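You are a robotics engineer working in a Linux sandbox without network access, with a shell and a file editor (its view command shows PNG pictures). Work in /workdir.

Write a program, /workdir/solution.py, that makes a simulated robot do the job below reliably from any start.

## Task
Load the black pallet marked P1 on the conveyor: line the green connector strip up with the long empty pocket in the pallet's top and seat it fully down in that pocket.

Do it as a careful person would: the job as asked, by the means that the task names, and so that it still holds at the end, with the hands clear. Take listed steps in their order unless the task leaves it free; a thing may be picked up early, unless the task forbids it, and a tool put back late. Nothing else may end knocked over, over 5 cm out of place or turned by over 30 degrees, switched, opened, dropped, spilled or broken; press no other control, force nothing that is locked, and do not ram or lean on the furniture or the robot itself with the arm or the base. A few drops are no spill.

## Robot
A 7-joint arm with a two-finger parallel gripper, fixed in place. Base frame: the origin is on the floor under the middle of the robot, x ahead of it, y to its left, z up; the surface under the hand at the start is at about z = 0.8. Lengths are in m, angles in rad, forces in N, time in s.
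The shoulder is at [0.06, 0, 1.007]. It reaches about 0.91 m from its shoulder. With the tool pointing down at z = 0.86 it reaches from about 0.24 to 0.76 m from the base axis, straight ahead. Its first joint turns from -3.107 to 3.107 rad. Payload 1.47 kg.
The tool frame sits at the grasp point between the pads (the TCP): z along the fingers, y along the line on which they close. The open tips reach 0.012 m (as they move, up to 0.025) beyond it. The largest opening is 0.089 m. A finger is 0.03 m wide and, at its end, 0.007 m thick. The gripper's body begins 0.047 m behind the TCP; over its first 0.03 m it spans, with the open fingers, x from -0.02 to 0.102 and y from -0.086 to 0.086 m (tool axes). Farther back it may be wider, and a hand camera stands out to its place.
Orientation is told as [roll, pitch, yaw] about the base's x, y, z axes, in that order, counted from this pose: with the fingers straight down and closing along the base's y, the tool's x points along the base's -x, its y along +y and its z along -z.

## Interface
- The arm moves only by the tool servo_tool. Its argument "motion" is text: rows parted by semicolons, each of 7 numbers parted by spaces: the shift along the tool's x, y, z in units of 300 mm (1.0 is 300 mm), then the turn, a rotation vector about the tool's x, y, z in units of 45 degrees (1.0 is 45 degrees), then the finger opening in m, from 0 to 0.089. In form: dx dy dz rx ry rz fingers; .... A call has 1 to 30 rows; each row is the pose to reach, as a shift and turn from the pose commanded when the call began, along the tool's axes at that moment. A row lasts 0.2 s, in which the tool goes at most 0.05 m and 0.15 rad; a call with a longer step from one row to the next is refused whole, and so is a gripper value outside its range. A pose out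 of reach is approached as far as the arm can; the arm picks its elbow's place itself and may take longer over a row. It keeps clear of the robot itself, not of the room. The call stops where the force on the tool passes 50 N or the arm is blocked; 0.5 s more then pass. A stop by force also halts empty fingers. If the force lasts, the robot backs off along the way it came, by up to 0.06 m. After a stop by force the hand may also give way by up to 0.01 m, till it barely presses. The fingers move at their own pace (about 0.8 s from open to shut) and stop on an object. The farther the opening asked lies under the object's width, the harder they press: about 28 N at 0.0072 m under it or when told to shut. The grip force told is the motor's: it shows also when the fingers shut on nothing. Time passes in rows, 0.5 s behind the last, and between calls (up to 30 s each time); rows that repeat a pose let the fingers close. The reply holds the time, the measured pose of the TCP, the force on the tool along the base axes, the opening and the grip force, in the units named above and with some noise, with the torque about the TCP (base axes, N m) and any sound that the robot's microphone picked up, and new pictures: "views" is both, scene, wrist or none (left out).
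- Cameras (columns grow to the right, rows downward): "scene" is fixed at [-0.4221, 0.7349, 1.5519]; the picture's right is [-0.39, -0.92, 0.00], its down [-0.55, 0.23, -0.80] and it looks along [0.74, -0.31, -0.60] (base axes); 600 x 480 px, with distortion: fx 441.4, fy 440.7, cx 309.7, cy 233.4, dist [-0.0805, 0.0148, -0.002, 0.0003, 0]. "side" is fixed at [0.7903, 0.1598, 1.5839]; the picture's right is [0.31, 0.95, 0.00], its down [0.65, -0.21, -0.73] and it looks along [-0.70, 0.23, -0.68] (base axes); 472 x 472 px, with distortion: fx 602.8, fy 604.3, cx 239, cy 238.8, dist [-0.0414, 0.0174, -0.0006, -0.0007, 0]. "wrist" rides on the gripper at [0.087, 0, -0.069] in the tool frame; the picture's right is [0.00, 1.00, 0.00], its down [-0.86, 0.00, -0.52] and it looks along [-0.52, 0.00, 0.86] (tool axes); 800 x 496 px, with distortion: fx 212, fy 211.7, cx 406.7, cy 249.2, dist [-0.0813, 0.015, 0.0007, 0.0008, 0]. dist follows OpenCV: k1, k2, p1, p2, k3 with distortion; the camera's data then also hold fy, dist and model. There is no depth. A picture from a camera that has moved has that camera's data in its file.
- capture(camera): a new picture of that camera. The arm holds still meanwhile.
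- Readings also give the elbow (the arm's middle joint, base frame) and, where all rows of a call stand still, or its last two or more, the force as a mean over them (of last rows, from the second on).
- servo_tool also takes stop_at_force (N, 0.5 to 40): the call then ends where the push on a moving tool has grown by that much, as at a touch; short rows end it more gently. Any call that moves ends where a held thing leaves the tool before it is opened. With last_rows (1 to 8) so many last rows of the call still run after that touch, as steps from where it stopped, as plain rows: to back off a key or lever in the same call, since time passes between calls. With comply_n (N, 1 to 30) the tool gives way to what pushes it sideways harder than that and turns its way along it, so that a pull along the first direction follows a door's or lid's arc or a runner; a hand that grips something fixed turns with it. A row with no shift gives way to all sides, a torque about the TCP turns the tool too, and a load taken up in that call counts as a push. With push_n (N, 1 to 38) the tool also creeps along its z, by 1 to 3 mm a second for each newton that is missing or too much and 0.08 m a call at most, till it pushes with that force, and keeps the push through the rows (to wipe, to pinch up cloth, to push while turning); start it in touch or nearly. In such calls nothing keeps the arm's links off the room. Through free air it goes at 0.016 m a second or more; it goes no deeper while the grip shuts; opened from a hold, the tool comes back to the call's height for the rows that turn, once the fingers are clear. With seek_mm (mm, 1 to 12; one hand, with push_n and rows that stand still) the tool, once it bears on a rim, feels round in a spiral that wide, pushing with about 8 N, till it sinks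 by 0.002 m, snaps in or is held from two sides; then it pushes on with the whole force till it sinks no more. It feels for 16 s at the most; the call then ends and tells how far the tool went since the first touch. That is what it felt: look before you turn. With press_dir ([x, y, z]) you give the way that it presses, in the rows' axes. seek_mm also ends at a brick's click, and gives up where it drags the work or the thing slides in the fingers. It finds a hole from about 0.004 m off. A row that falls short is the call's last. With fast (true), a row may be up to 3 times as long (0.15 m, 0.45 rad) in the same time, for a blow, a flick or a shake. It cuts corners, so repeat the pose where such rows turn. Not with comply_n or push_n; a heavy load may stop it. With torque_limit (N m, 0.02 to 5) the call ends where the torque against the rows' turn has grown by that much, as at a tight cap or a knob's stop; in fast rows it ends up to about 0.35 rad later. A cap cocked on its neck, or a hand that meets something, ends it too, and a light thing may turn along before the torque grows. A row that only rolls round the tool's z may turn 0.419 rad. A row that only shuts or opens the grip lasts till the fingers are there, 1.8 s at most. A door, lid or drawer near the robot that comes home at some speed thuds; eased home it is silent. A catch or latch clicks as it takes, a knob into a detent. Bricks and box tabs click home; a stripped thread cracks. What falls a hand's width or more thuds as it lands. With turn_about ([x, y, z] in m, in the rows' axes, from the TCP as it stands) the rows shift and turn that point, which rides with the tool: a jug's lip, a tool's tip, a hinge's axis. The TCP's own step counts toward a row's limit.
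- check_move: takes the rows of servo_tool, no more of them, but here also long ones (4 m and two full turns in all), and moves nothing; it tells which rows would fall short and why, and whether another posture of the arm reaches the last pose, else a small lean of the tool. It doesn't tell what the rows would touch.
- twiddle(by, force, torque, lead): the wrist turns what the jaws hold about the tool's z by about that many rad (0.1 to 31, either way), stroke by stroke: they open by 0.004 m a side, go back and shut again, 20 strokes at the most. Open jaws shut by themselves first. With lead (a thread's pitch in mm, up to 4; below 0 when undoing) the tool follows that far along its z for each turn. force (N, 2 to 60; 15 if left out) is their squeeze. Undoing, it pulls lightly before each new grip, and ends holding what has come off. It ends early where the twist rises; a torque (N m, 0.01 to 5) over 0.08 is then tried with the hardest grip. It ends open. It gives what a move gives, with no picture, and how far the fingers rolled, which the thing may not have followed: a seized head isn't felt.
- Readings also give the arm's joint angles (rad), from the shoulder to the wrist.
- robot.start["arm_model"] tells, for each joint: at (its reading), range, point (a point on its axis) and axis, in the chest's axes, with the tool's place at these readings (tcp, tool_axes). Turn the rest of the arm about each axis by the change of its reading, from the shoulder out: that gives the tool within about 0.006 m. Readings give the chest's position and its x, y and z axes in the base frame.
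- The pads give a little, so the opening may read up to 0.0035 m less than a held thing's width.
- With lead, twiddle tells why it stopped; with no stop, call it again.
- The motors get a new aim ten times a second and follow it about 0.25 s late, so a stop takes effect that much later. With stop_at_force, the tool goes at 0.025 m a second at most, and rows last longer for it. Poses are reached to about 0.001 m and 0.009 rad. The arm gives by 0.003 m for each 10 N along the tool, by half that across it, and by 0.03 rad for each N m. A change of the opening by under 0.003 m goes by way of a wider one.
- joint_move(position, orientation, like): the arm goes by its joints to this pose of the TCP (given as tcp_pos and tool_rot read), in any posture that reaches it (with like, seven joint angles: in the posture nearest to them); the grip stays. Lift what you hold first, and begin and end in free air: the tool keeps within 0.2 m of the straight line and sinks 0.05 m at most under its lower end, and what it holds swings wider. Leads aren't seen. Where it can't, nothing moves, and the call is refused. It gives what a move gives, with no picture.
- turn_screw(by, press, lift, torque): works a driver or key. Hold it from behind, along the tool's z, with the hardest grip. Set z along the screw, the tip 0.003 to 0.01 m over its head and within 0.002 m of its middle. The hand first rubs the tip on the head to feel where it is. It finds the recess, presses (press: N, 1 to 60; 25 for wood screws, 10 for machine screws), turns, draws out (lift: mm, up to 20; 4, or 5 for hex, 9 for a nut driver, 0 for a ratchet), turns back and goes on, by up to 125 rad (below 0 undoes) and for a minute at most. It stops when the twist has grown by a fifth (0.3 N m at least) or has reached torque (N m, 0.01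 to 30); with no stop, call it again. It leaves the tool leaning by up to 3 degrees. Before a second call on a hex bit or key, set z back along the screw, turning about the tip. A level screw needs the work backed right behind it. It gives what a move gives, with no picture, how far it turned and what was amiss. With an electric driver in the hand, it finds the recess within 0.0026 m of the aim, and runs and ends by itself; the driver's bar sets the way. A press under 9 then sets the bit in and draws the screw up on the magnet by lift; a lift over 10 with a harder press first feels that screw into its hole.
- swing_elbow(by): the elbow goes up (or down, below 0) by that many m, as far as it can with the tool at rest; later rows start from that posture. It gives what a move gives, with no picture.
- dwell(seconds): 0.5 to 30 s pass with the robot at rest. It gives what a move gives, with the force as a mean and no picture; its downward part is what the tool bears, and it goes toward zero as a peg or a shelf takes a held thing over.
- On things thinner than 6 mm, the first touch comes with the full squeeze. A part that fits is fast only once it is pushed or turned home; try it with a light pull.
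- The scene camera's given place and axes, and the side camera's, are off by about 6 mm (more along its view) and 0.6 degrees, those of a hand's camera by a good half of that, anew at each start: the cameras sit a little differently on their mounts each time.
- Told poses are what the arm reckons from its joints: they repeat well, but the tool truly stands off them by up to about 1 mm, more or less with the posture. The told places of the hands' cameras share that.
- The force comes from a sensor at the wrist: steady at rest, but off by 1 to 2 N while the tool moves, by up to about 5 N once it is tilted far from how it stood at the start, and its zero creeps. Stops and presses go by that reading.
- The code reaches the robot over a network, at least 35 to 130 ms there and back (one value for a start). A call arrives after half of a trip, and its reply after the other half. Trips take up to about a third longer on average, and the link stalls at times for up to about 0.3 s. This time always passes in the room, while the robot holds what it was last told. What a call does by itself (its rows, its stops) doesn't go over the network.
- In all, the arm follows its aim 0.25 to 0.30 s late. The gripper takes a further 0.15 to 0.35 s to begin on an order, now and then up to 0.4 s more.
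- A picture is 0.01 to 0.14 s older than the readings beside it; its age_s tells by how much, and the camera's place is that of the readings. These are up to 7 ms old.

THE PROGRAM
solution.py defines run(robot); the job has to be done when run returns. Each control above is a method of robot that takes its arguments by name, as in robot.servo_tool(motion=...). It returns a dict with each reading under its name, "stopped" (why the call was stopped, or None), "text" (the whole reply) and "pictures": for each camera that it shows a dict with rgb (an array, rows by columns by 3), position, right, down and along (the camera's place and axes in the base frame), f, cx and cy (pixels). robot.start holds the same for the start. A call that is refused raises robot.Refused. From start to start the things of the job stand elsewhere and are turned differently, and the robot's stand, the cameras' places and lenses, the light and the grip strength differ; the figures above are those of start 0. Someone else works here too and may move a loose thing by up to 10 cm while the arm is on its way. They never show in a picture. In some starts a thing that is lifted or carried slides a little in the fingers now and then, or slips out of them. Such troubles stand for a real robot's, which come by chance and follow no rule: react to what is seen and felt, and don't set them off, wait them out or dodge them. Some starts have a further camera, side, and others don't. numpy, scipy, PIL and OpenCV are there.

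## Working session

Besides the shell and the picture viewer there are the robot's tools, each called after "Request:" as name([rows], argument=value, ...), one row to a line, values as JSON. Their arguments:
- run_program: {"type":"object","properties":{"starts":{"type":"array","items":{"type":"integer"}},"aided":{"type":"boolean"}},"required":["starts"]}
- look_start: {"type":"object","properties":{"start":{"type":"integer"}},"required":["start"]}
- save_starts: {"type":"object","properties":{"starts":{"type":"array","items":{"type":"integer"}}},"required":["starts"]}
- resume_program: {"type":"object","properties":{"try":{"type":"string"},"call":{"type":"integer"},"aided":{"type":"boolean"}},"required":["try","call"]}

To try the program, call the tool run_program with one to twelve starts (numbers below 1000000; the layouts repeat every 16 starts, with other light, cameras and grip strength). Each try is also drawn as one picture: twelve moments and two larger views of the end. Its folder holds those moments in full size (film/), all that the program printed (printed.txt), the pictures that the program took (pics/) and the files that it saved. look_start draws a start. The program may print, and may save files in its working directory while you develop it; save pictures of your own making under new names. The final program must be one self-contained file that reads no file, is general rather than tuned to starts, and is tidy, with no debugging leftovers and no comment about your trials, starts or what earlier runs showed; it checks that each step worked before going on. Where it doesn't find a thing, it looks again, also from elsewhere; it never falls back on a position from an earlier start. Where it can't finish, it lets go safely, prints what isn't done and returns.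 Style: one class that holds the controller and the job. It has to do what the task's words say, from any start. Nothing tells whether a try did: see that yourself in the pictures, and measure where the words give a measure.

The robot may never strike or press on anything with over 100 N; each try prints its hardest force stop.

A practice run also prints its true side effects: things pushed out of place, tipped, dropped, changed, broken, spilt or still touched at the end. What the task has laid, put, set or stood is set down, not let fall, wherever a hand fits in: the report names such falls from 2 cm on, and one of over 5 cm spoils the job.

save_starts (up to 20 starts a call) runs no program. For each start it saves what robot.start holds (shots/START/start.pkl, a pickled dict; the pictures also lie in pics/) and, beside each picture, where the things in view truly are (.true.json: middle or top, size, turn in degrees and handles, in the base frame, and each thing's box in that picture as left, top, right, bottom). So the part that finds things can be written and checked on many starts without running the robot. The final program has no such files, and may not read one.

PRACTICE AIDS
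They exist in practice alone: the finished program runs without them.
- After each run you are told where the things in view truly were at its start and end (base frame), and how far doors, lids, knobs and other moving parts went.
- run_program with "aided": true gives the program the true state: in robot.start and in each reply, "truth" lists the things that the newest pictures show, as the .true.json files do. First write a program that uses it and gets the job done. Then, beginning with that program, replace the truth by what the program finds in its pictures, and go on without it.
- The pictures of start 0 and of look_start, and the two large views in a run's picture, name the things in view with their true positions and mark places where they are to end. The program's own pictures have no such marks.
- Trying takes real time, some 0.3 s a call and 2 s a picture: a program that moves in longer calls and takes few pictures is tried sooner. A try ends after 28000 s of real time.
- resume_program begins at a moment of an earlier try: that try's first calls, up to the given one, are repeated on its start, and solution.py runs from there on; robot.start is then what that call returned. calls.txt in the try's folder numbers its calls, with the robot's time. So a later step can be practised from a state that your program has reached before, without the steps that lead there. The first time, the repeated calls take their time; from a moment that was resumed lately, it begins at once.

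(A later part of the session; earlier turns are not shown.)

```bash
cd /workdir && wc -l main.py && sed -n 1,330p main.py
```

```text
932 main.py
"""Seats the green connector strip in the long pocket of pallet P1.

Poses are 4 x 4 matrices in the base frame. The station frame stands on the floor under the
pocket: u runs along the conveyor, away from the robot, and v towards the P1 label.
The strip's frame has x along its length and z out of its labelled face.
"""
from itertools import product

import cv2
import numpy as np
from numpy.linalg import inv, norm
from scipy.ndimage import map_coordinates
from scipy.optimize import least_squares
from scipy.spatial.transform import Rotation

TABLE = .8
PALLET_TOP = .98
RIM_HEIGHT = .004
STRIP_HALF = np.array([.044, .015, .0075])
STRIP_CORNERS = np.array(list(product((-1, 1), repeat=3))) * STRIP_HALF
TAG_PITCH = .0072        # of the twelve white tags along the strip's face
TAG_HEIGHT = .0066
FINGERTIP = .024        # beyond the TCP
GRIP_HEIGHT = .006      # of the fingertips over the strip's foot, so that they clear the rim
OPEN = .046
RELEASE = .014          # by how much the fingers open to let go
CLEAR_SPOT = (-.14, .26)

# Things to keep off, as boxes in the station frame: u, u, v, v, z, z.
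OBSTACLES = np.array([
    [.101, 2., .09, 2., .8, 2.],            # guard wall
    [.089, .13, .085, .155, .8, 2.],        # its post
    [.05, .12, .08, .17, 1.3, 1.7],         # its handle
    [.082, .3, -.065, .1, 1.14, 1.31],      # inspection camera
    [.078, .12, .06, .13, .97, 1.3],        # its cable
    [-.28, 2., -.2, .075, .867, .945],      # conveyor
    [-.28, 2., -.2, .082, .915, .945],      # its belt
    [-.28, -.2, -.2, .083, .867, .945],     # its pulley
    [-.18, -.14, -.2, .076, .8, .87],       # its leg
    [-.25, -.2, -.05, .065, .94, .99],      # its end stop
    [-.085, .075, -.06, .07, .94, .975],    # pallet
    [-.2, -.08, -.41, -.23, .8, 1.1],       # press
    [-.125, -.08, -.35, -.3, .8, 1.23]])    # its lever

# The pallet's top, seen from the middle of the pocket.
PLATE = np.array([(-.0622, -.053), (.0668, -.053), (.0668, .062), (-.0622, .062)])
SCREWS = np.array(list(product((-.0556, .0602), (-.0439, .0539))))
SOCKET = np.array([.0602, .0034])
OVAL = np.array([.0014, -.0379])
LABEL = np.array([-.00035, .0442])
RIM_INNER, RIM_OUTER = np.array([.0455, .0166]), np.array([.0485, .0201])
QUADRANTS = np.array([(1, -1), (1, 1), (-1, 1), (-1, -1)])
LANDMARKS = ([(*at, .0055, .0055) for at in (*SCREWS, SOCKET)]      # middle and half size
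             + [(side * .0264, OVAL[1], .014, .011) for side in (-1, 1)]
             + [(*LABEL, .011, .008)]
             + [(*sign * (.038, .012), .014, .012) for sign in QUADRANTS])


def shift(x=0., y=0., z=0.):
    pose = np.eye(4)
    pose[:3, 3] = x, y, z
    return pose


def turn(x=0., y=0., z=0.):
    """The pose that turns by this rotation vector."""
    pose = np.eye(4)
    pose[:3, :3] = cv2.Rodrigues(np.array([x, y, z], float))[0]
    return pose


def nudge(vector):
    return shift(*vector[:3]) @ turn(*vector[3:6])


def offset(start, end):
    """Shift and rotation vector from one pose to another, along the axes of the first."""
    step = inv(start) @ end
    return np.r_[step[:3, 3], Rotation.from_matrix(step[:3, :3]).as_rotvec()]


def near(first, second, metres, radians):
    step = offset(first, second)
    return norm(step[:3]) < metres and norm(step[3:]) < radians


def place(pose, points):
    return np.asarray(points) @ pose[:3, :3].T + pose[:3, 3]


def wrap(angle):
    return (angle + np.pi) % (2 * np.pi) - np.pi


def blur(image, sigma):
    return cv2.GaussianBlur(image, (0, 0), sigma)


class PalletLoader:
    """Finds pallet and strip, seats the strip and checks it. A step that fails raises RuntimeError."""

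    def __init__(self, robot):
        self.robot = robot
        self.state = robot.start
        self.opening = min(robot.start['width'], .089)
        self.start_pose = self.tool()
        self.mount = np.zeros(6)    # correction of the wrist camera's told pose
        self.station = None
        self.pocket = None          # the middle of the pocket's floor
        self.held = None            # the strip in the tool frame, while it is gripped

    # ---- The arm

    def tool(self):
        pose = shift(*self.state['tcp_pos'])
        pose[:3, :3] = Rotation.from_euler('xyz', self.state['tool_rot']).as_matrix()
        return pose @ turn(y=np.pi)

    def at(self, u, v, z, heading=0., pitch=0., roll=0.):
        """A tool pose in the station; heading is the way the hand camera stands out."""
        return self.station @ shift(u, v, z) @ turn(z=heading) @ turn(x=np.pi + roll) @ turn(y=pitch)

    def forward(self, angles):
        """The tool pose and each joint's point and axis at these joint angles."""
        start = self.robot.start
        model = start['arm_model']
        pose, points, axes = np.eye(4), [], []
        for change, point, axis in zip(angles - model['at'], model['point'], model['axis']):
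            point = start['chest position'] + np.dot(point, start['chest axes'])
            axis = np.dot(axis, start['chest axes'])
            points.append(place(pose, point))
            axes.append(pose[:3, :3] @ axis)
            pose = pose @ shift(*point) @ turn(*axis * change) @ shift(*-point)
        return pose @ self.start_pose, np.array(points), np.array(axes)

    def posture(self, target):
        """Joint angles for a tool pose with the elbow straight above the arm, or None."""
        azimuth = np.arctan2(target[1, 3], target[0, 3])
        heading = np.arctan2(target[1, 0] + target[0, 1], target[0, 0] - target[1, 1])
        angles = np.array([azimuth, .5, 0, 1.4, 0, 1.3, azimuth - heading])
        for _ in range(20):
            pose, points, axes = self.forward(angles)
            error = (offset(pose, target).reshape(2, 3) @ pose[:3, :3].T).ravel()
            if norm(error) < 5e-4:
                angles[6] = wrap(angles[6])
                return angles
            jacobian = np.c_[np.cross(axes, pose[:3, 3] - points), axes].T
            jacobian[:, 2] = 0
            step = jacobian.T @ np.linalg.solve(jacobian @ jacobian.T + 1e-5 * np.eye(6), error)
            angles = angles + step * min(1, .4 / abs(step).max())
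        return None

    def comfortable(self, angles):
        """Whether a posture keeps off the joint limits, the stretched elbow and the straight wrist."""
        return (angles is not None and angles[1] > -.7 and .6 < angles[3] < 2.9
                and abs(angles[4]) < 1.7 and .5 < angles[5] < 2.8 and abs(angles[6]) < 2.6)

    @staticmethod
    def hand_points(opening, held):
        """Points on the outline of the hand and of what it holds, in the tool frame."""
        pad, knuckle = opening / 2, .054 + .39 * opening
        outline = [(.015, pad + .007, FINGERTIP), (.015, pad + .015, .009), (.015, pad + .018, -.02),
                   (.008, knuckle, -.042), (.008, knuckle, -.065)]
        outline += [(.022, .052, z) for z in (-.047, -.075, -.1, -.17)]
        outline += [(x, y, z) for x, y in ((.045, 0), (.032, .032), (0, .045)) for z in (-.12, -.15, -.2)]
        points = [(a * x, b * y, z) for x, y, z in outline for a, b in QUADRANTS]
        camera_and_plug = [(.072, -.075), (.098, -.06), (.11, -.083), (.085, -.1), (.05, -.06),
                           (-.056, -.072), (-.056, -.095), (-.056, -.12)]
        points += [(x, y, z) for x, z in camera_and_plug for y in (-.017, .017)]
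        return np.array(points) if held is None else np.r_[points, place(held, STRIP_CORNERS)]

    def clearance(self, angles, opening, held=None):
        """The least distance of hand and forearm from the station, and their least height."""
        pose, joints, _ = self.forward(angles)
        hand = place(pose, self.hand_points(opening, held))
        arm = np.r_[np.linspace(joints[3], joints[5], 7), joints[6:]]
        radius = np.r_[np.zeros(len(hand)), np.full(len(arm), .065)]
        points = place(inv(self.station), np.r_[hand, arm])[:, None]
        gap = np.maximum(OBSTACLES[:, 0::2] - points, points - OBSTACLES[:, 1::2])
        distance = norm(np.maximum(gap, 0), axis=2) + np.minimum(gap.max(axis=2), 0)
        return (distance.min(axis=1) - radius).min(), (points[:, 0, 2] - radius).min()

    def reachable(self, pose, opening):
        angles = self.posture(pose)
        if not self.comfortable(angles):
            return False
        distance, height = self.clearance(angles, opening)
        return distance > .008 and height > TABLE - .002

    def free(self, first, last):
        """Whether the joints can go straight from one posture to another."""
        steps = int(abs(last - first).max() / .04) + 3
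        room = np.array([self.clearance(angles, self.state['width'], self.held)
                         for angles in np.linspace(first, last, steps)])
        distance, height = np.minimum(room[0], room[-1])
        return room[:, 0].min() > min(distance - .002, .015) and room[:, 1].min() > height - .012

    def route(self, first, last):
        """Postures that lead round the station's obstacles from one posture to another."""
        if self.free(first, last):
            return [last]
        ends = [self.forward(angles)[0] for angles in (first, last)]
        spots = [self.at(*CLEAR_SPOT, z) for z in (.92, 1.06)] + [self.at(-.2, .1, 1.15)]
        turned = [shift(*spot[:3, 3] - end[:3, 3]) @ end for spot in spots for end in ends]
        backed = [move for end in ends for move in (end @ shift(z=-.06), shift(z=.1) @ end)]
        stops = [angles for angles in map(self.posture, backed + turned + spots)
                 if self.comfortable(angles) and self.clearance(angles, OPEN, self.held)[0] > .01]
        outward = [angles for angles in stops if self.free(first, angles)]
        inward = [angles for angles in stops if self.free(angles, last)]
        for a, b in sorted(product(outward, inward),
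                           key=lambda via: norm(np.diff([first, *via, last], axis=0), axis=1).sum()):
            if self.free(a, b):
                return [a, b, last]
        raise RuntimeError('there is no free way for the hand')

    def follow(self, poses, **options):
        """Moves through the poses, a row for each; returns whether the hand got to the last."""
        for first in range(0, len(poses), 30):
            part, origin = poses[first:first + 30], self.tool()
            rows = [[*offset(origin, pose) / np.repeat([.3, np.pi / 4], 3), self.opening] for pose in part]
            motion = ';'.join(' '.join(f'{value:.5f}' for value in row) for row in rows)
            self.state = self.robot.servo_tool(motion=motion, views='none', **options)
            if self.held is not None and self.state['width'] < .008:
                self.held = None
                raise RuntimeError('the strip slipped out of the fingers')
            if self.state['stopped'] or not near(self.tool(), part[-1], .008, .05):
                return False
        return True

    def change_posture(self, angles):
        """Goes to a posture by the joints, if the way is free; returns whether the arm is there."""
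        if self.held is not None or not self.free(np.array(self.state['joint angles']), angles):
            return False
        pose = self.forward(angles)[0] @ turn(y=np.pi)
        orientation = Rotation.from_matrix(pose[:3, :3]).as_euler('xyz')
        try:
            self.state = self.robot.joint_move(position=pose[:3, 3].tolist(), orientation=orientation.tolist(),
                                               like=angles.tolist())
        except self.robot.Refused:
            return False
        if self.state['stopped']:
            raise RuntimeError('the arm was stopped on its way')
        return True

    def travel(self, *targets):
        """Goes through free air to each of the targets in turn, gently when it holds the strip."""
        actual = np.array(self.state['joint angles'])
        here, *postures = [self.posture(pose) for pose in (self.tool(), *targets)]
        if any(angles is None for angles in postures):
            raise RuntimeError('a pose is out of reach')
        stops = [actual if here is None else np.r_[here[:6], actual[6] + wrap(here[6] - actual[6])]]
        for angles in postures:
            stops += self.route(stops[-1], angles)
        if (here is None or abs(actual - here).max() > .4) and self.change_posture(stops[1]):
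            stops[0] = stops[1]
        path = np.concatenate([np.linspace(a, b, 25) for a, b in zip(stops, stops[1:])])
        poses = [self.forward(angles)[0] for angles in path]
        steps = np.array([offset(a, b) for a, b in zip(poses, poses[1:])])
        stride = .04 if self.held is None else .022
        rows = np.r_[0, np.cumsum(np.maximum(norm(steps[:, :3], axis=1) / stride, norm(steps[:, 3:], axis=1) / .12))]
        marks = np.linspace(0, rows[-1], int(rows[-1]) + 2)[1:]
        path = np.transpose([np.interp(marks, rows, joint) for joint in path.T])
        if not self.follow([self.forward(angles)[0] for angles in path] + [targets[-1]]):
            raise RuntimeError('the arm was stopped on its way')

    def straight(self, target, step=.015, **options):
        """A short straight move; returns whether the hand got there."""
        origin = self.tool()
        way = offset(origin, target)
        count = int(max(norm(way[:3]) / step, norm(way[3:]) / .06)) + 1
        return self.follow([origin @ nudge(way * (k + 1) / count) for k in range(count)], **options)

    def set_fingers(self, opening):
        self.opening = opening
        self.follow([self.tool()] * 3)

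    # ---- Pictures

    @staticmethod
    def placed(picture, mount=np.zeros(6)):
        """The picture with its camera's pose, corrected by mount."""
        told = shift(*picture['position'])
        told[:3, :3] = np.transpose([picture['right'], picture['down'], picture['along']])
        return {'fy': picture['f'], 'dist': np.zeros(5), **picture, 'pose': told @ nudge(mount)}

    def look(self):
        return self.placed(self.robot.capture(camera='wrist')['pictures']['wrist'], self.mount)

    def look_from(self, pose):
        self.travel(pose)
        return self.look()

    @staticmethod
    def project(picture, points):
        local = place(inv(picture['pose']), points)
        depth = np.maximum(local[..., 2], .2 * norm(local, axis=-1))
        x, y = local[..., 0] / depth, local[..., 1] / depth
        k1, k2, p1, p2, k3 = picture['dist']
        r2 = x * x + y * y
        gain = 1 + r2 * (k1 + r2 * (k2 + r2 * k3))
        column = x * gain + 2 * p1 * x * y + p2 * (r2 + 2 * x * x)
        row = y * gain + 2 * p2 * x * y + p1 * (r2 + 2 * y * y)
        return np.stack([picture['f'] * column + picture['cx'], picture['fy'] * row + picture['cy']], axis=-1)

    @staticmethod
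    def on_plane(picture, pixels, height):
        """Where the pixels' rays meet a level plane."""
        matrix = np.array([[picture['f'], 0, picture['cx']], [0, picture['fy'], picture['cy']], [0, 0, 1]])
        flat = cv2.undistortPoints(pixels.astype(float)[:, None], matrix, np.array(picture['dist'], float))[:, 0]
        rays = np.c_[flat, np.ones(len(flat))] @ picture['pose'][:3, :3].T
        eye = picture['pose'][:3, 3]
        return eye + rays * (height - eye[2]) / np.minimum(rays[:, 2:], -1e-3)

    @staticmethod
    def sample(image, pixels):
        return map_coordinates(image, [pixels[..., 1], pixels[..., 0]], order=1, mode='nearest')

    def plan_view(self, picture, frame, half, cell):
        """Log brightness on a rectangle of the frame's xy plane, and where the picture covers it."""
        x, y = np.meshgrid(*[np.arange(round(2 * side / cell) + 1) * cell - side for side in half * np.ones(2)])
        pixels = self.project(picture, place(frame, np.dstack([x, y, 0 * x]))).astype(np.float32)
        grey = np.log(picture['rgb'].astype(np.float32).mean(axis=2) + 25)
        covered = ((pixels > 0) & (pixels < grey.shape[::-1])).all(axis=2)
        return cv2.remap(grey, pixels, None, cv2.INTER_CUBIC, borderMode=cv2.BORDER_REPLICATE), covered

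    @staticmethod
    def edge_field(image, covered=None, sigma=.7):
        """The direction of edges, with their contrast evened out; covered is left out for a drawing."""
        smooth = blur(image, sigma)
        dx, dy = cv2.Sobel(smooth, cv2.CV_32F, 1, 0), cv2.Sobel(smooth, cv2.CV_32F, 0, 1)
```

```bash
cd /workdir && sed -n 330,660p main.py
```

```text
        dx, dy = cv2.Sobel(smooth, cv2.CV_32F, 1, 0), cv2.Sobel(smooth, cv2.CV_32F, 0, 1)
        tensor = blur(np.dstack([dx * dx - dy * dy, 2 * dx * dy, dx * dx + dy * dy]), 1)
        energy = tensor[..., 2]
        noise = 2000. if covered is None or not covered.any() else 3 * float(np.median(energy[covered])) + 1e-6
        return tensor[..., :2] / np.sqrt((energy + noise) * (blur(energy, 4) + noise))[..., None]

    @staticmethod
    def best_match(field, pattern):
        """The pattern's offset from the field's middle in cells, and the match from 0 to 1."""
        scores = cv2.matchTemplate(field, pattern, cv2.TM_CCORR_NORMED)
        row, column = np.unravel_index(scores.argmax(), scores.shape)
        if not (0 < row < scores.shape[0] - 1 and 0 < column < scores.shape[1] - 1):
            return np.zeros(2), 0.
        fine = [(a - c) / (2 * (a - 2 * b + c) - 1e-9)
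                for a, b, c in (scores[row, column - 1:column + 2], scores[row - 1:row + 2, column])]
        return np.add([column, row], fine) - (np.array(scores.shape[::-1]) - 1) / 2, scores[row, column]

    # ---- Finding the pallet

    @staticmethod
    def draw_pallet(half, cell, eye=(0, 0, 9.), yaw=0., surround=170):
        """A plan view of the pallet's top as a camera at eye sees it."""
        size, fine = round(2 * half / cell) + 1, 4
        image = np.full((size * fine, size * fine), surround, np.uint8)
        eye = np.array(eye)

        def draw(points, grey, width=0., height=0., closed=True):
            points = (eye[:2] + (points - eye[:2]) * eye[2] / (eye[2] - height)) @ turn(z=yaw)[:2, :2].T
            pixels = [np.round(((points + half) / cell * fine + (fine - 1) / 2) * 16).astype(np.int32)]
            if width:
                cv2.polylines(image, pixels, closed, grey, max(1, round(width / cell * fine)), cv2.LINE_AA, 4)
            else:
                cv2.fillPoly(image, pixels, grey, cv2.LINE_AA, 4)

        angles = np.linspace(-np.pi / 2, np.pi / 2, 24)
        arc = np.c_[np.cos(angles), np.sin(angles)]
        draw(PLATE, 100)
        for screw in SCREWS:
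            draw(screw + np.r_[arc, -arc] * .0039, 200)
        draw(SOCKET + np.r_[arc, -arc] * .0039, 0, .0004)
        end = arc * .0081 + (.0264, 0)
        draw(OVAL + np.r_[end, -end], 220, .0005)
        letter = np.r_[[(-.0073, -.0042), (-.0073, .0043)], arc[::-1] * .0027 + (-.0032, .0016), [(-.0073, -.0011)]]
        for stroke in (letter, [(.0028, .0028), (.0052, .0044), (.0052, -.0043)], [(.0026, -.0044), (.0078, -.0044)]):
            draw(LABEL + stroke, 255, .0019, closed=False)
        for rim, facing in ((RIM_INNER, -1), (RIM_OUTER, 1)):
            corners = QUADRANTS * rim
            for side in np.stack([corners, np.roll(corners, -1, axis=0)], axis=1):
                if facing * (eye[:2] - side[0]) @ side.mean(axis=0) > 0:
                    draw(side, 65, .0005)
            draw(corners, 0, max(.0005, .4 * cell), RIM_HEIGHT)
        return cv2.resize(image, (size, size), interpolation=cv2.INTER_AREA).astype(np.float32)

    def spot_pallet(self, pictures):
        """The likeliest pallet pose within the arm's reach, and its lead over any other place."""
        middle, half, cell, size = np.array([.38, 0]), np.array([.52, .82]), .002, .088
        yaws = np.radians(np.arange(0, 360, 6))
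        lines = [self.edge_field(self.draw_pallet(size, cell, yaw=yaw)) for yaw in yaws]
        marks = [self.draw_pallet(size, cell, yaw=yaw, surround=100) for yaw in yaws]
        marks = [blur(mark, .7) - blur(mark, 2.5) for mark in marks]
        votes = 0
        for picture in pictures:
            view, covered = self.plan_view(picture, shift(*middle, PALLET_TOP), half, cell)
            if not covered.any():
                continue
            edges = self.edge_field(view, covered) * covered[..., None]
            spots = blur(view, .7) - blur(view, 2.5)
            spots = covered * spots / np.sqrt(blur(spots ** 2, 3) + 9 * np.median(spots[covered] ** 2) + 1e-8)
            fits = (cv2.matchTemplate(edges, line / norm(line), cv2.TM_CCORR)
                    + 2 * cv2.matchTemplate(spots, mark / norm(mark), cv2.TM_CCORR)
                    for line, mark in zip(lines, marks))
            votes = votes + np.array([blur(cv2.dilate(fit, np.ones((11, 11))), 2)[::2, ::2] for fit in fits])
        x, y = np.meshgrid(*[low + 2 * cell * np.arange(count)
                             for low, count in zip(middle - half + size, votes.shape[:0:-1])])
        votes *= (np.cos(yaws[:, None, None] - np.arctan2(y, x)) > 0) & (abs(np.hypot(x, y) - .6) < .22)
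        k, row, column = np.unravel_index(votes.argmax(), votes.shape)
        rival = votes[:, np.hypot(x - x[row, column], y - y[row, column]) > .08].max()
        return shift(x[row, column], y[row, column], PALLET_TOP) @ turn(z=yaws[k]), votes.max() / rival

    def match_pallet(self, picture, guess, window, yaws):
        """The pallet pose near a guess that explains a close picture best, and the match from 0 to 1."""
        half, cell = .068, .001
        pattern = self.edge_field(self.draw_pallet(half, cell, offset(guess, picture['pose'])[:3]))
        found = []
        for height, yaw in product(np.linspace(-.012, .012, 7), yaws):
            frame = guess @ shift(z=height) @ turn(z=yaw)
            field = self.edge_field(*self.plan_view(picture, frame, half + window, cell))
            cells, score = self.best_match(field, pattern)
            found.append((frame @ shift(*cells * cell), score))
        return max(found, key=lambda match: match[1])

    def landmarks(self, picture, window):
        """The pallet's landmarks that a picture shows: their places on the pallet and their pixels."""
        half, cell = .08, .0004
        field = self.edge_field(*self.plan_view(picture, self.pocket, half, cell), sigma=.9)
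        drawing = self.draw_pallet(half, cell, offset(self.pocket, picture['pose'])[:3])
        pattern, margin = self.edge_field(drawing, sigma=.9), round(window / cell)
        points, seen = [], []
        for x, y, a, b in LANDMARKS:
            left, right, low, high = (round((value + half) / cell) for value in (x - a, x + a, y - b, y + b))
            around = field[low - margin:high + margin + 1, left - margin:right + margin + 1]
            cells, score = self.best_match(around, pattern[low:high + 1, left:right + 1])
            if score > .3:
                points.append((x, y, 0))
                seen.append((*(cells * cell + (x, y)), 0))
        return np.reshape(points, (-1, 3)), self.project(picture, place(self.pocket, np.reshape(seen, (-1, 3))))

    def adjust(self, pictures, sightings, pocket_play, mount_play):
        """Fits the pocket's pose and the camera's mount to sightings; returns how many of them agree."""
        play = np.r_[pocket_play, np.full(6, mount_play)]

        def unpack(scaled):
            change = scaled * play
            return self.pocket @ shift(*change[:3]) @ turn(z=change[3]), self.mount + change[4:]

        def misses(scaled):
            pocket, mount = unpack(scaled)
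            return np.concatenate([self.project(self.placed(picture, mount), place(pocket, points)) - pixels
                                   for picture, (points, pixels) in zip(pictures, sightings)])

        best = least_squares(lambda scaled: np.r_[misses(scaled).ravel(), .3 * scaled], np.zeros(10),
                             loss='soft_l1', f_scale=.5).x
        agreeing = np.sum(norm(misses(best), axis=1) < 1.5)
        self.pocket, self.mount = unpack(best)
        return agreeing

    def survey(self):
        """Measures the pocket and the wrist camera's mount from several sides; returns whether that worked."""
        self.pocket, score = self.match_pallet(self.look_from(self.at(-.08, 0, 1.1)), self.station @ shift(z=PALLET_TOP),
                                               .04, np.radians(np.arange(-10, 11, 2)))
        if score < .55:
            return False
        self.station = shift(z=-self.pocket[2, 3]) @ self.pocket
        stands = [(-.07, 0, 1.1), (-.03, .035, 1.03, -.8), (-.04, 0, 1.03), (-.03, -.035, 1.03, .8),
                  (-.04, -.01, 1.03, 0, .15, .4)]
        pictures = [self.look_from(self.at(*stand)) for stand in stands]
        corners = np.c_[PLATE, np.zeros(4)]
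        poses = [self.match_pallet(picture, self.pocket, .025, np.radians([-3, -1.5, 0, 1.5, 3]))[0]
                 for picture in pictures]
        sightings = [(corners, self.project(picture, place(pose, corners))) for picture, pose in zip(pictures, poses)]
        agreeing = self.adjust(pictures, sightings, np.full(4, .05), .007)
        for window in (.003, .002, .0016):
            pictures = [self.placed(picture, self.mount) for picture in pictures]
            sightings = [self.landmarks(picture, window) for picture in pictures]
            agreeing = self.adjust(pictures, sightings, np.full(4, .05), .007)
        self.station = shift(z=-self.pocket[2, 3]) @ self.pocket
        return agreeing >= 25 and abs(self.pocket[2, 3] - PALLET_TOP) < .006

    def find_pallet(self):
        """Finds the pallet in the first pictures, or else in further ones taken from high up."""
        pictures = [self.placed(picture) for picture in self.robot.start['pictures'].values()]
        for azimuths in ((), (.7, 0, -.7), (-1.1, -.35, .35, 1.1)):
            for azimuth in azimuths:
                lookout = turn(z=azimuth) @ shift(.36, 0, 1.27) @ turn(x=np.pi) @ turn(y=.3)
                pictures.append(self.look_from(lookout))
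            pallet, lead = self.spot_pallet(pictures)
            if lead > 1.15 or azimuths:
                self.station, self.mount = shift(z=-PALLET_TOP) @ pallet, np.zeros(6)
                if self.survey():
                    return True
        raise RuntimeError('pallet P1 was not found')

    def follow_pocket(self, pictures):
        """Checks the pocket's place in close pictures; returns whether its landmarks were there."""
        before = self.pocket
        sightings = [self.landmarks(picture, .0028) for picture in pictures]
        if self.adjust(pictures, sightings, (.001, .001, .0001, .005), 0) < 4:
            self.pocket = before
            return False
        return True

    # ---- Finding the strip

    @staticmethod
    def tinted(picture):
        """The picture with maps of its greenness: absolute, relative, and relative without cyan and yellow."""
        rgb = picture['rgb'].astype(np.float32)
        cast = np.median(rgb / (rgb.mean(axis=2, keepdims=True) + 1), axis=(0, 1))
        red, green, blue = np.moveaxis(rgb * cast.mean() / cast, 2, 0)
        chroma, light = blur(green - (red + blue) / 2, .7), blur(green, 1) + 15
        return {**picture, 'chroma': chroma, 'green': blur(chroma, .7) / light,
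                'pure': blur(green - np.maximum(red, blue), 1) / light}

    @staticmethod
    def green_outlines(picture):
        """The convex outlines of the picture's green patches, for a few limits of what counts as green."""
        for green, pure in ((.085, -.04), (.085, .015), (.06, -.06), (.13, .03)):
            mask = ((picture['green'] > green) & (picture['pure'] > pure)).astype(np.uint8)
            mask = cv2.morphologyEx(mask, cv2.MORPH_OPEN, np.ones((3, 3)))
            count, labels = cv2.connectedComponents(mask)
            seeds = np.bincount(labels[picture['pure'] > .06], minlength=count) > 8
            mask = mask * seeds[labels]
            _, labels = cv2.connectedComponents(cv2.dilate(mask, np.ones((21, 21))))
            sizes = np.bincount(labels[mask > 0], minlength=1)
            for k in np.argsort(-sizes)[:3]:
                if sizes[k] > 80:
                    yield cv2.convexHull(np.argwhere((labels == k) & (mask > 0))[:, ::-1].astype(np.float32))[:, 0]

    def fit_outline(self, picture, outline, guess, play):
        """The pose near a guess at which the strip fills an outline, and the misfit."""
        angles = np.linspace(0, 2 * np.pi, 36, endpoint=False)
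        ways = np.array([np.cos(angles), np.sin(angles)])
        extent = (outline @ ways).max(axis=0)

        def misses(scaled):
            corners = self.project(picture, place(guess @ nudge(scaled * play), STRIP_CORNERS))
            return np.r_[((corners @ ways).max(axis=0) - extent) / 2, scaled]

        best = least_squares(misses, np.zeros(6), loss='soft_l1', max_nfev=30)
        return guess @ nudge(best.x * play), best.cost

    def find_edges(self, picture, strip, reach):
        """Points on the strip's silhouette, and the pixel and normal of the green edge beside each."""
        eye = place(inv(strip), picture['pose'][:3, 3])
        points, tangents = [], []
        for axis, (a, b) in product(range(3), QUADRANTS):
            i, j = (axis + 1) % 3, (axis + 2) % 3
            if (a * eye[i] > STRIP_HALF[i]) != (b * eye[j] > STRIP_HALF[j]):
                for along in np.arange(.0025 - STRIP_HALF[axis], STRIP_HALF[axis] - .002, .002):
                    points.append(np.roll([along, a * STRIP_HALF[i], b * STRIP_HALF[j]], axis))
                    tangents.append(np.eye(3)[axis] * 1e-4)
        points, tangents = np.array(points), np.array(tangents)
        x, y, z = place(inv(self.pocket), strip[:3, 3])
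        if np.hypot(x, y) < .02 and z < STRIP_HALF[2] + RIM_HEIGHT + .002:    # the rim hides the foot
            upper = points @ strip[2, :3] > STRIP_HALF[2] / 2
            points, tangents = points[upper], tangents[upper]
        pixels = self.project(picture, place(strip, points))
        normals = (self.project(picture, place(strip, points + tangents)) - pixels)[:, ::-1] * (1, -1)
        normals *= (np.sign(((pixels - pixels.mean(axis=0)) * normals).sum(axis=1)) / norm(normals, axis=1))[:, None]
        steps = np.arange(-reach, reach + .01, .25)
        inner, outer = (self.sample(picture['chroma'], pixels[:, None] + (steps + side)[:, None] * normals[:, None])
                        for side in (-.75, .75))
        fall = inner - outer
        peak, strength = fall.argmax(axis=1), fall.max(axis=1)
        weights = np.maximum(fall - .6 * strength[:, None], 0) * (abs(steps - steps[peak, None]) < 1.6)
        pixels = pixels + (weights @ steps / (weights.sum(axis=1) + 1e-9))[:, None] * normals
        good = (peak > 0) & (peak < len(steps) - 1) & (strength > .25 * np.percentile(strength, 75))
        return points[good], pixels[good], normals[good]

    def find_tags(self, picture, strip):
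        """The middles of the tags that a close picture shows, their pixels and the way of their row."""
        eye = offset(strip, picture['pose'])[:3]
        face = np.sign(eye[2]) * TAG_HEIGHT
        points = np.array(list(product((np.arange(12) - 5.5) * TAG_PITCH, (-.002, 0, .002), [face])))
        phases = np.linspace(-np.pi, np.pi, 16, endpoint=False) + np.pi / 16
        period = np.array([TAG_PITCH, 0, 0])

        def pixels(shares):
            return self.project(picture, place(strip, points[:, None] + np.multiply.outer(shares, period)))

        profiles = self.sample(picture['chroma'], pixels(phases / (2 * np.pi)))
        dips = -profiles @ np.exp(1j * phases) / len(phases)
        ways = np.diff(pixels([-.5, .5]), axis=1)[:, 0]
        good = (norm(ways, axis=1) > 4.5) & (abs(dips) > .5) & (abs(eye[2]) > .35 * norm(eye))
        found = pixels(np.angle(dips)[:, None] / (2 * np.pi))[:, 0]
        return points[good], found[good], (ways / norm(ways, axis=1)[:, None])[good]

    def fit_edges(self, pictures, guess, play):
        """The pose near a guess at which the strip's silhouette and tags lie on those in the pictures."""
        play, scaled = np.r_[play, .3], np.zeros(7)     # the last unknown is the edges' bias in pixels
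        for reach in (5, 3, 2):
            strip = guess @ nudge(scaled * play)
            marks = [(picture, *self.find_edges(picture, strip, reach), 1) for picture in pictures]
            marks += [(picture, *self.find_tags(picture, strip), 0) for picture in pictures]

            def misses(trial):
                pose = guess @ nudge(trial * play)
                miss = np.concatenate([((self.project(picture, place(pose, points)) - pixels) * ways).sum(axis=1)
                                       + biased * trial[6] * play[6] for picture, points, pixels, ways, biased in marks])
                return np.r_[miss / np.sqrt(1 + abs(miss) * 6 / reach), trial]

            scaled = least_squares(misses, scaled, max_nfev=30).x
        return guess @ nudge(scaled * play)

    def overlap(self, picture, outline, strip):
        model = cv2.convexHull(self.project(picture, place(strip, STRIP_CORNERS)).astype(np.float32))
        shared = cv2.intersectConvexConvex(model, outline)[0]
        return shared / (cv2.contourArea(model) + cv2.contourArea(outline) - shared)

    def resting_guesses(self, picture, outline):
        """Ways in which the strip could lie to make an outline: pose, its play and a handicap."""
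        for (floor, loose), side in product(((TABLE, 0), (.95, 1), (PALLET_TOP, 1)), (0, 1)):
            height = floor + STRIP_HALF[2 - side]
            if picture['pose'][2, 3] < height + .04:
                continue
            middle, size, angle = cv2.minAreaRect(self.on_plane(picture, outline, height)[:, :2].astype(np.float32))
            if .06 < max(size) < .14 and np.hypot(*middle) < 1:
                yaw = np.radians(angle + 90 * (size[1] > size[0]))
                lift, tilt = (.006, .12) if loose else (.0003, .005)
                play = [.01, lift, .01, tilt, .2, tilt] if side else [.01, .01, lift, tilt, tilt, .2]
                yield shift(*middle, height) @ turn(z=yaw) @ turn(x=side * np.pi / 2), np.array(play), 2 * loose + side

    def ribs(self, picture, strip):
        """How strongly the ribs of the terminals show beside the tags, on the face that z points out of."""
        x, y = np.meshgrid(np.linspace(-5, 5, 160, endpoint=False) * TAG_PITCH, np.outer((-1, 1), (.008, .01, .012)))
        points = place(strip, np.dstack([x, y, np.full_like(x, STRIP_HALF[2])]))
        light = np.log(self.sample(picture['rgb'][..., 1] + 5., self.project(picture, points)))
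        return norm(np.fft.rfft(np.diff(light, append=light[:, -1:]), axis=1)[:, [10, 20]])

    def dot_height(self, picture, strip, side):
        """Where across a long side its four white dots are; they lie towards the underside."""
        heights = np.linspace(-.003, .003, 13)
        x, z = np.meshgrid(np.add.outer((-.0336, -.0096, .0096, .0336), np.linspace(-.0015, .0015, 7)), heights)
        points = place(strip, np.dstack([x, np.full_like(x, side * STRIP_HALF[1]), z]))
        red = self.sample(picture['rgb'][..., 0] + 0., self.project(picture, points))
        return heights[red.reshape(13, 4, 7).max(axis=2).sum(axis=1).argmax()]

    def sight_strip(self, picture, expected=None):
        """The strip's pose if the picture shows it whole, else None; its axes keep to the expected ones."""
        picture = self.tinted(picture)
        for outline in self.green_outlines(picture):
            guesses = list(self.resting_guesses(picture, outline))
            if self.held is not None:
                guesses = [(expected, np.array([.006, .002, .006, .05, .2, .05]), 0)]
            fits = [(*self.fit_outline(picture, outline, guess, play), play, handicap)
                    for guess, play, handicap in guesses]
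            for strip, _, play, _ in sorted(fits, key=lambda fit: fit[1] + fit[3])[:2]:
                strip = self.fit_edges([picture], strip, play)
                if self.overlap(picture, outline, strip) > .82:
                    return self.orient(picture, strip, expected)
        return None

    def orient(self, picture, strip, expected):
        """Settles which way the strip's axes point: z out of the terminals, x as expected or else outward."""
        eye = offset(strip, picture['pose'])[:3]
        if self.held is not None or norm(eye) > .21:
            right_way = strip[:3, 2] @ ((0, 0, 1) if expected is None else expected[:3, 2]) > 0
        elif abs(eye[2]) > abs(eye[1]):
            right_way = (eye[2] > 0) == (self.ribs(picture, strip if eye[2] > 0 else strip @ turn(x=np.pi)) > 2.5)
        else:
            right_way = self.dot_height(picture, strip, np.sign(eye[1])) < 0
```

```bash
cd /workdir && sed -n 660,1000p main.py
```

```text
            right_way = self.dot_height(picture, strip, np.sign(eye[1])) < 0
        strip = strip if right_way else strip @ turn(x=np.pi)
        way = strip[:3, 3] * (1, 1, 0) if expected is None else expected[:3, 0]
        return strip if strip[:3, 0] @ way > 0 else strip @ turn(z=np.pi)

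    def find_strip(self):
        """Looks for the strip from where the hand is, then from round the station."""
        strip = self.sight_strip(self.look())
        lookouts = [(-.12, .25, 1.05), (-.05, 0, 1.07), (-.1, .2, .9), (-.22, .2, .9), (-.12, .42, 1.),
                    (-.04, .17, 1.07, -.8), (-.15, .25, 1.15, .8), (-.12, 0, 1.1, -.8)]
        for lookout in (self.at(*stand) for stand in lookouts):
            if strip is None and self.reachable(lookout, OPEN):
                strip = self.sight_strip(self.look_from(lookout))
        if strip is None:
            raise RuntimeError('the strip is not to be seen')
        return strip

    def sight_held(self, picture):
        """Measures how the strip sits in the fingers."""
        strip = self.sight_strip(picture, self.tool() @ self.held)
        if strip is None:
            raise RuntimeError('the strip is not to be seen in the hand')
        self.held = inv(self.tool()) @ strip
        return strip

    # ---- Taking the strip

    @staticmethod
    def resting(strip):
        """The strip's frame rolled so that z points up, and by how many quarter turns."""
        quarters = max(range(4), key=lambda k: (strip @ turn(x=k * np.pi / 2))[2, 2])
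        return strip @ turn(x=quarters * np.pi / 2), quarters

    @staticmethod
    def fingers_at(frame, pitch):
        """The tool pose that has its lowest fingertip edge at a frame, leaning back by pitch."""
        return frame @ turn(x=np.pi) @ turn(y=pitch) @ shift(.015 * np.sign(pitch), 0, -FINGERTIP)

    @staticmethod
    def short_of(pose):
        return shift(z=.02) @ pose @ shift(z=-.04)

    def workable(self, pose, opening):
        return self.reachable(pose, opening) and self.reachable(self.short_of(pose), OPEN)

    def plan_grasp(self, strip, pitches=(0, .1, -.1, .2)):
        """The most upright and central grasp across the strip that fits there and at the pocket, or None."""
        rest, quarters = self.resting(strip)
        height = .003 if quarters % 2 else GRIP_HEIGHT - STRIP_HALF[2]
        choices = product(pitches, (0, .008, -.008, .016, -.016), (0, np.pi))
        for pitch, along, flip in sorted(choices, key=lambda choice: abs(choice[0]) + 10 * abs(choice[1])):
            edge = along - .015 * np.sign(pitch) * np.cos(pitch)
            grasp = self.fingers_at(rest @ turn(z=flip) @ shift(edge, 0, height), pitch)
            if self.workable(grasp, OPEN) and (quarters or self.seatable(inv(grasp) @ strip)):
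                return grasp
        return None

    def way_out(self, strip):
        """The shift by which a strip is slid towards the clear spot."""
        way = (self.at(*CLEAR_SPOT, 0) - strip)[:3, 3] * (1, 1, 0)
        return shift(*way * min(1, .09 / norm(way)))

    def plan_slide(self, strip):
        """A pose of the shut fingertips on top of the strip from which they can slide it out, or None."""
        rest, quarters = self.resting(strip)
        top = STRIP_HALF[1 if quarters % 2 else 2]
        choices = product((0, .3, .6, .9, 1.2), (0, .018, -.018, .035, -.035), np.radians(np.arange(0, 360, 30)))
        for pitch, along, heading in sorted(choices, key=lambda c: c[0] + 20 * abs(c[1]) + .1 * abs(wrap(c[2]))):
            touch = self.fingers_at(rest @ shift(along, 0, top) @ turn(z=heading), pitch)
            if self.workable(touch, 0) and self.workable(self.way_out(strip) @ touch, 0):
                return touch
        return None

    def plan(self, strip):
        """The next thing to do with a lying strip, and the tool pose for it."""
        upside_down = self.resting(strip)[1] == 2
        on_table = strip[2, 3] < TABLE + .03
        grasp = self.plan_grasp(strip, (1.05,)) if upside_down and on_table else None
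        if grasp is None:
            grasp = self.plan_grasp(strip)
        if grasp is not None:
            return self.pick, grasp
        touch = self.plan_slide(strip) if on_table else None
        if touch is None:
            raise RuntimeError('the strip lies where the hand cannot get at it')
        return self.slide, touch

    def fetch(self, strip):
        """Goes to the strip, after it if it has been moved, and picks it up or slides it clear."""
        for _ in range(4):
            action, pose = self.plan(strip)
            seen = self.sight_strip(self.look_from(self.short_of(pose)), strip)
            if seen is None:
                break
            if near(self.resting(seen)[0], self.resting(strip)[0], .004, .08) and seen[:3, 2] @ strip[:3, 2] > 0:
                return action(seen, seen @ inv(strip) @ pose)
            strip = seen
        raise RuntimeError('the strip is no longer where it was')

    def slide(self, strip, touch):
        """Presses lightly on a strip that cannot be gripped where it lies, and slides it into the open."""
        self.set_fingers(0)
        self.straight(shift(z=.01) @ touch)
        self.straight(shift(z=-.004) @ touch, .003, stop_at_force=3)
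        if self.state['stopped']:
            self.straight(self.way_out(strip) @ self.tool(), .006, push_n=6, press_dir=list(-touch[2, :3]))
        self.straight(self.short_of(self.tool()))

    def pick(self, strip, grasp):
        self.straight(shift(z=.02) @ grasp)
        self.straight(grasp, .004, stop_at_force=5)
        seen = self.sight_strip(self.look(), strip)
        if seen is not None and near(seen, strip, .006, .15) and near(self.tool(), grasp, .004, .05):
            self.set_fingers(0)
            if abs(self.state['width'] - 2 * STRIP_HALF[1 + self.resting(strip)[1] % 2]) < .005:
                self.held = inv(self.tool()) @ seen
                self.straight(self.short_of(self.tool()))
                return
            self.set_fingers(OPEN)
        self.straight(self.short_of(grasp))
        raise RuntimeError('the strip was not between the fingers')

    # ---- Putting the strip down

    def release(self):
        self.held = None
        self.set_fingers(self.state['width'] + RELEASE)
        back = shift(z=.01) @ self.tool() @ shift(z=-.035)
        self.straight(back if self.reachable(back, OPEN) else self.tool() @ shift(z=-.02))

    def corridor(self):
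        """Poses that lead a held strip from low over the table onto the pallet, never over the open conveyor."""
        sag = place(self.held, STRIP_CORNERS)[:, 2].max()
        low, high = TABLE + sag + .06, PALLET_TOP + sag + .02
        return [self.at(*stand) for stand in ((-.07, .2, low), (-.06, .17, high, -.6), (-.02, .09, high, -1.1),
                                              (-.01, .01, high, -1.1), (-.01, 0, high))]

    def set_down(self, attitude, wanted=lambda strip: True):
        """Sets the strip on the clear spot in an attitude, at a yaw that suits the arm and wanted."""
        lift = TABLE - place(attitude, STRIP_CORNERS)[:, 2].min()
        yaws = np.radians([0, 30, -30, 60, -60, 90, -90, 120, -120, 150, -150, 180])
        for (du, dv), yaw in product(((0, 0), (-.04, .06), (.05, .06)), yaws):
            strip = self.station @ shift(CLEAR_SPOT[0] + du, CLEAR_SPOT[1] + dv, lift) @ turn(z=yaw) @ attitude
            pose = strip @ inv(self.held)
            if self.workable(pose, self.state['width'] + RELEASE) and wanted(strip):
                way_down = self.corridor()[-2::-1] if self.tool()[2, 3] > PALLET_TOP else []
                self.travel(*way_down, shift(z=.05) @ pose)
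                self.straight(shift(z=.015) @ pose)
                self.straight(shift(z=-.015) @ pose, .003, stop_at_force=3)
                return self.release()
        raise RuntimeError('there is no place to set the strip down')

    def turn_over(self, strip):
        """Takes a held strip that is not label side up one step towards lying that way."""
        if self.resting(strip)[1] % 2:
            self.set_down(turn(x=-.85 * np.sign(self.held[2, 1])))
        elif self.tool()[2, 2] < -.8:
            self.set_down(turn(x=np.pi), lambda lying: self.plan_grasp(lying, (1.05,)) is not None)
        else:
            self.set_down(turn(y=np.sign(self.held[0, 0] + self.held[2, 0]) * 1.85) @ turn(x=np.pi))

    def seat(self, held, over, aside=(0, 0)):
        """The tool pose that lines a held strip up with the pocket, its foot so far over the floor."""
        half_turn = turn(z=0 if held[0, 0] > 0 else np.pi)
        return self.pocket @ shift(*aside, over + STRIP_HALF[2]) @ half_turn @ inv(held)

    def seatable(self, held):
        return self.reachable(self.seat(held, .016), OPEN)

    def foot_height(self, strip):
        """How far the highest corner of the strip's foot is over the pocket's floor."""
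        return place(inv(self.pocket) @ strip, STRIP_CORNERS[::2])[:, 2].max()

    def carry(self):
        """Brings the strip over the pallet, and checks that the pocket is still there."""
        self.travel(*self.corridor()[-1 if self.tool()[2, 3] > PALLET_TOP else 0:])
        picture = self.look()
        self.sight_held(picture)
        if not self.follow_pocket([picture]) and not self.survey():
            raise RuntimeError('the pocket is no longer where it was')

    def line_up(self, aside):
        """Brings the strip just over the pocket, measuring anew after each move."""
        for _ in range(6):
            if not self.seatable(self.held):
                raise RuntimeError('the strip sits awkwardly in the fingers')
            hover = self.seat(self.held, RIM_HEIGHT + .005, aside)
            if near(self.tool(), hover, .0008, .025):
                return
            if not near(self.tool(), hover, .015, .08):
                self.straight(shift(z=.008) @ hover)
            self.straight(hover)
            picture = self.look()
            self.sight_held(picture)
            self.follow_pocket([picture])

    def insert(self):
        """Lowers the lined-up strip by feel, and lets go once it has passed the rim and met the floor."""
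        for aside in ((0, 0), (.0015, 0), (-.0015, 0), (0, .0012), (0, -.0012), (.003, 0), (-.003, 0)):
            self.line_up(aside)
            expected = self.held
            self.straight(self.seat(expected, -.006, aside), .001, stop_at_force=5)
            touched = bool(self.state['stopped'])
            seen = self.sight_held(self.look())
            if touched and self.foot_height(seen) < .0025:
                return self.release()
            self.straight(shift(z=.01) @ self.tool())
            self.sight_held(self.look())
        raise RuntimeError('the strip would not go down into the pocket')

    def seated(self, strip):
        """Checks from three sides that the strip lies label side up on the pocket's floor."""
        if norm(offset(self.pocket, strip)[:2]) > .008 or abs(strip[2, 2]) < .9:
            return False
        stands = [(-.04, 0, 1.04), (-.03, .035, 1.04, -.8), (-.03, -.035, 1.04, .8)]
        pictures = [self.tinted(self.look_from(self.at(*stand))) for stand in stands]
        self.follow_pocket(pictures)
        strip = self.sight_strip(pictures[0])
        if strip is None or strip[2, 2] < .9:
            return False
        strip = self.fit_edges(pictures, strip, [.005, .005, .005, .1, .1, .1])
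        foot = place(inv(self.pocket) @ strip, STRIP_CORNERS[::2])
        return (abs(foot[:, :2]) < RIM_INNER + .0012).all() and self.foot_height(strip) < .002

    # ---- The job

    def step(self):
        """Does the next thing that the strip needs; returns whether it is seated."""
        if self.opening != OPEN:
            self.set_fingers(OPEN)
            if self.reachable(self.tool() @ shift(z=-.02), OPEN):
                self.straight(self.tool() @ shift(z=-.02))
        strip = self.find_strip()
        if self.seated(strip):
            return True
        self.fetch(strip)
        if self.held is None:
            return False
        strip = self.sight_held(self.look())
        if self.resting(strip)[1]:
            self.turn_over(strip)
        else:
            self.carry()
            self.insert()
        return False

    def free_hand(self):
        """Sets the strip down flat on the table, the side up that is up now."""
        self.straight(shift(z=.01) @ self.tool())
        self.set_down(turn(x=-self.resting(self.tool() @ self.held)[1] * np.pi / 2))

    def attempt(self, action):
        """Runs an action; a setback is reported and gives None."""
        try:
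            return action()
        except (RuntimeError, self.robot.Refused) as setback:
            print(f'Setback: {setback}.')
            return None

    def run(self):
        self.set_fingers(OPEN)
        if not self.attempt(self.find_pallet):
            print('Not done: the strip was left where it lay.')
            return
        done = any(self.attempt(self.step if self.held is None else self.free_hand) for _ in range(24))
        if self.held is not None:
            self.attempt(self.free_hand)
        self.attempt(lambda: self.travel(self.at(-.16, .08, 1.14)))
        print('Done: the strip is seated in P1.' if done else 'Not done: the strip is not seated in P1.')


def run(robot):
    PalletLoader(robot).run()
```

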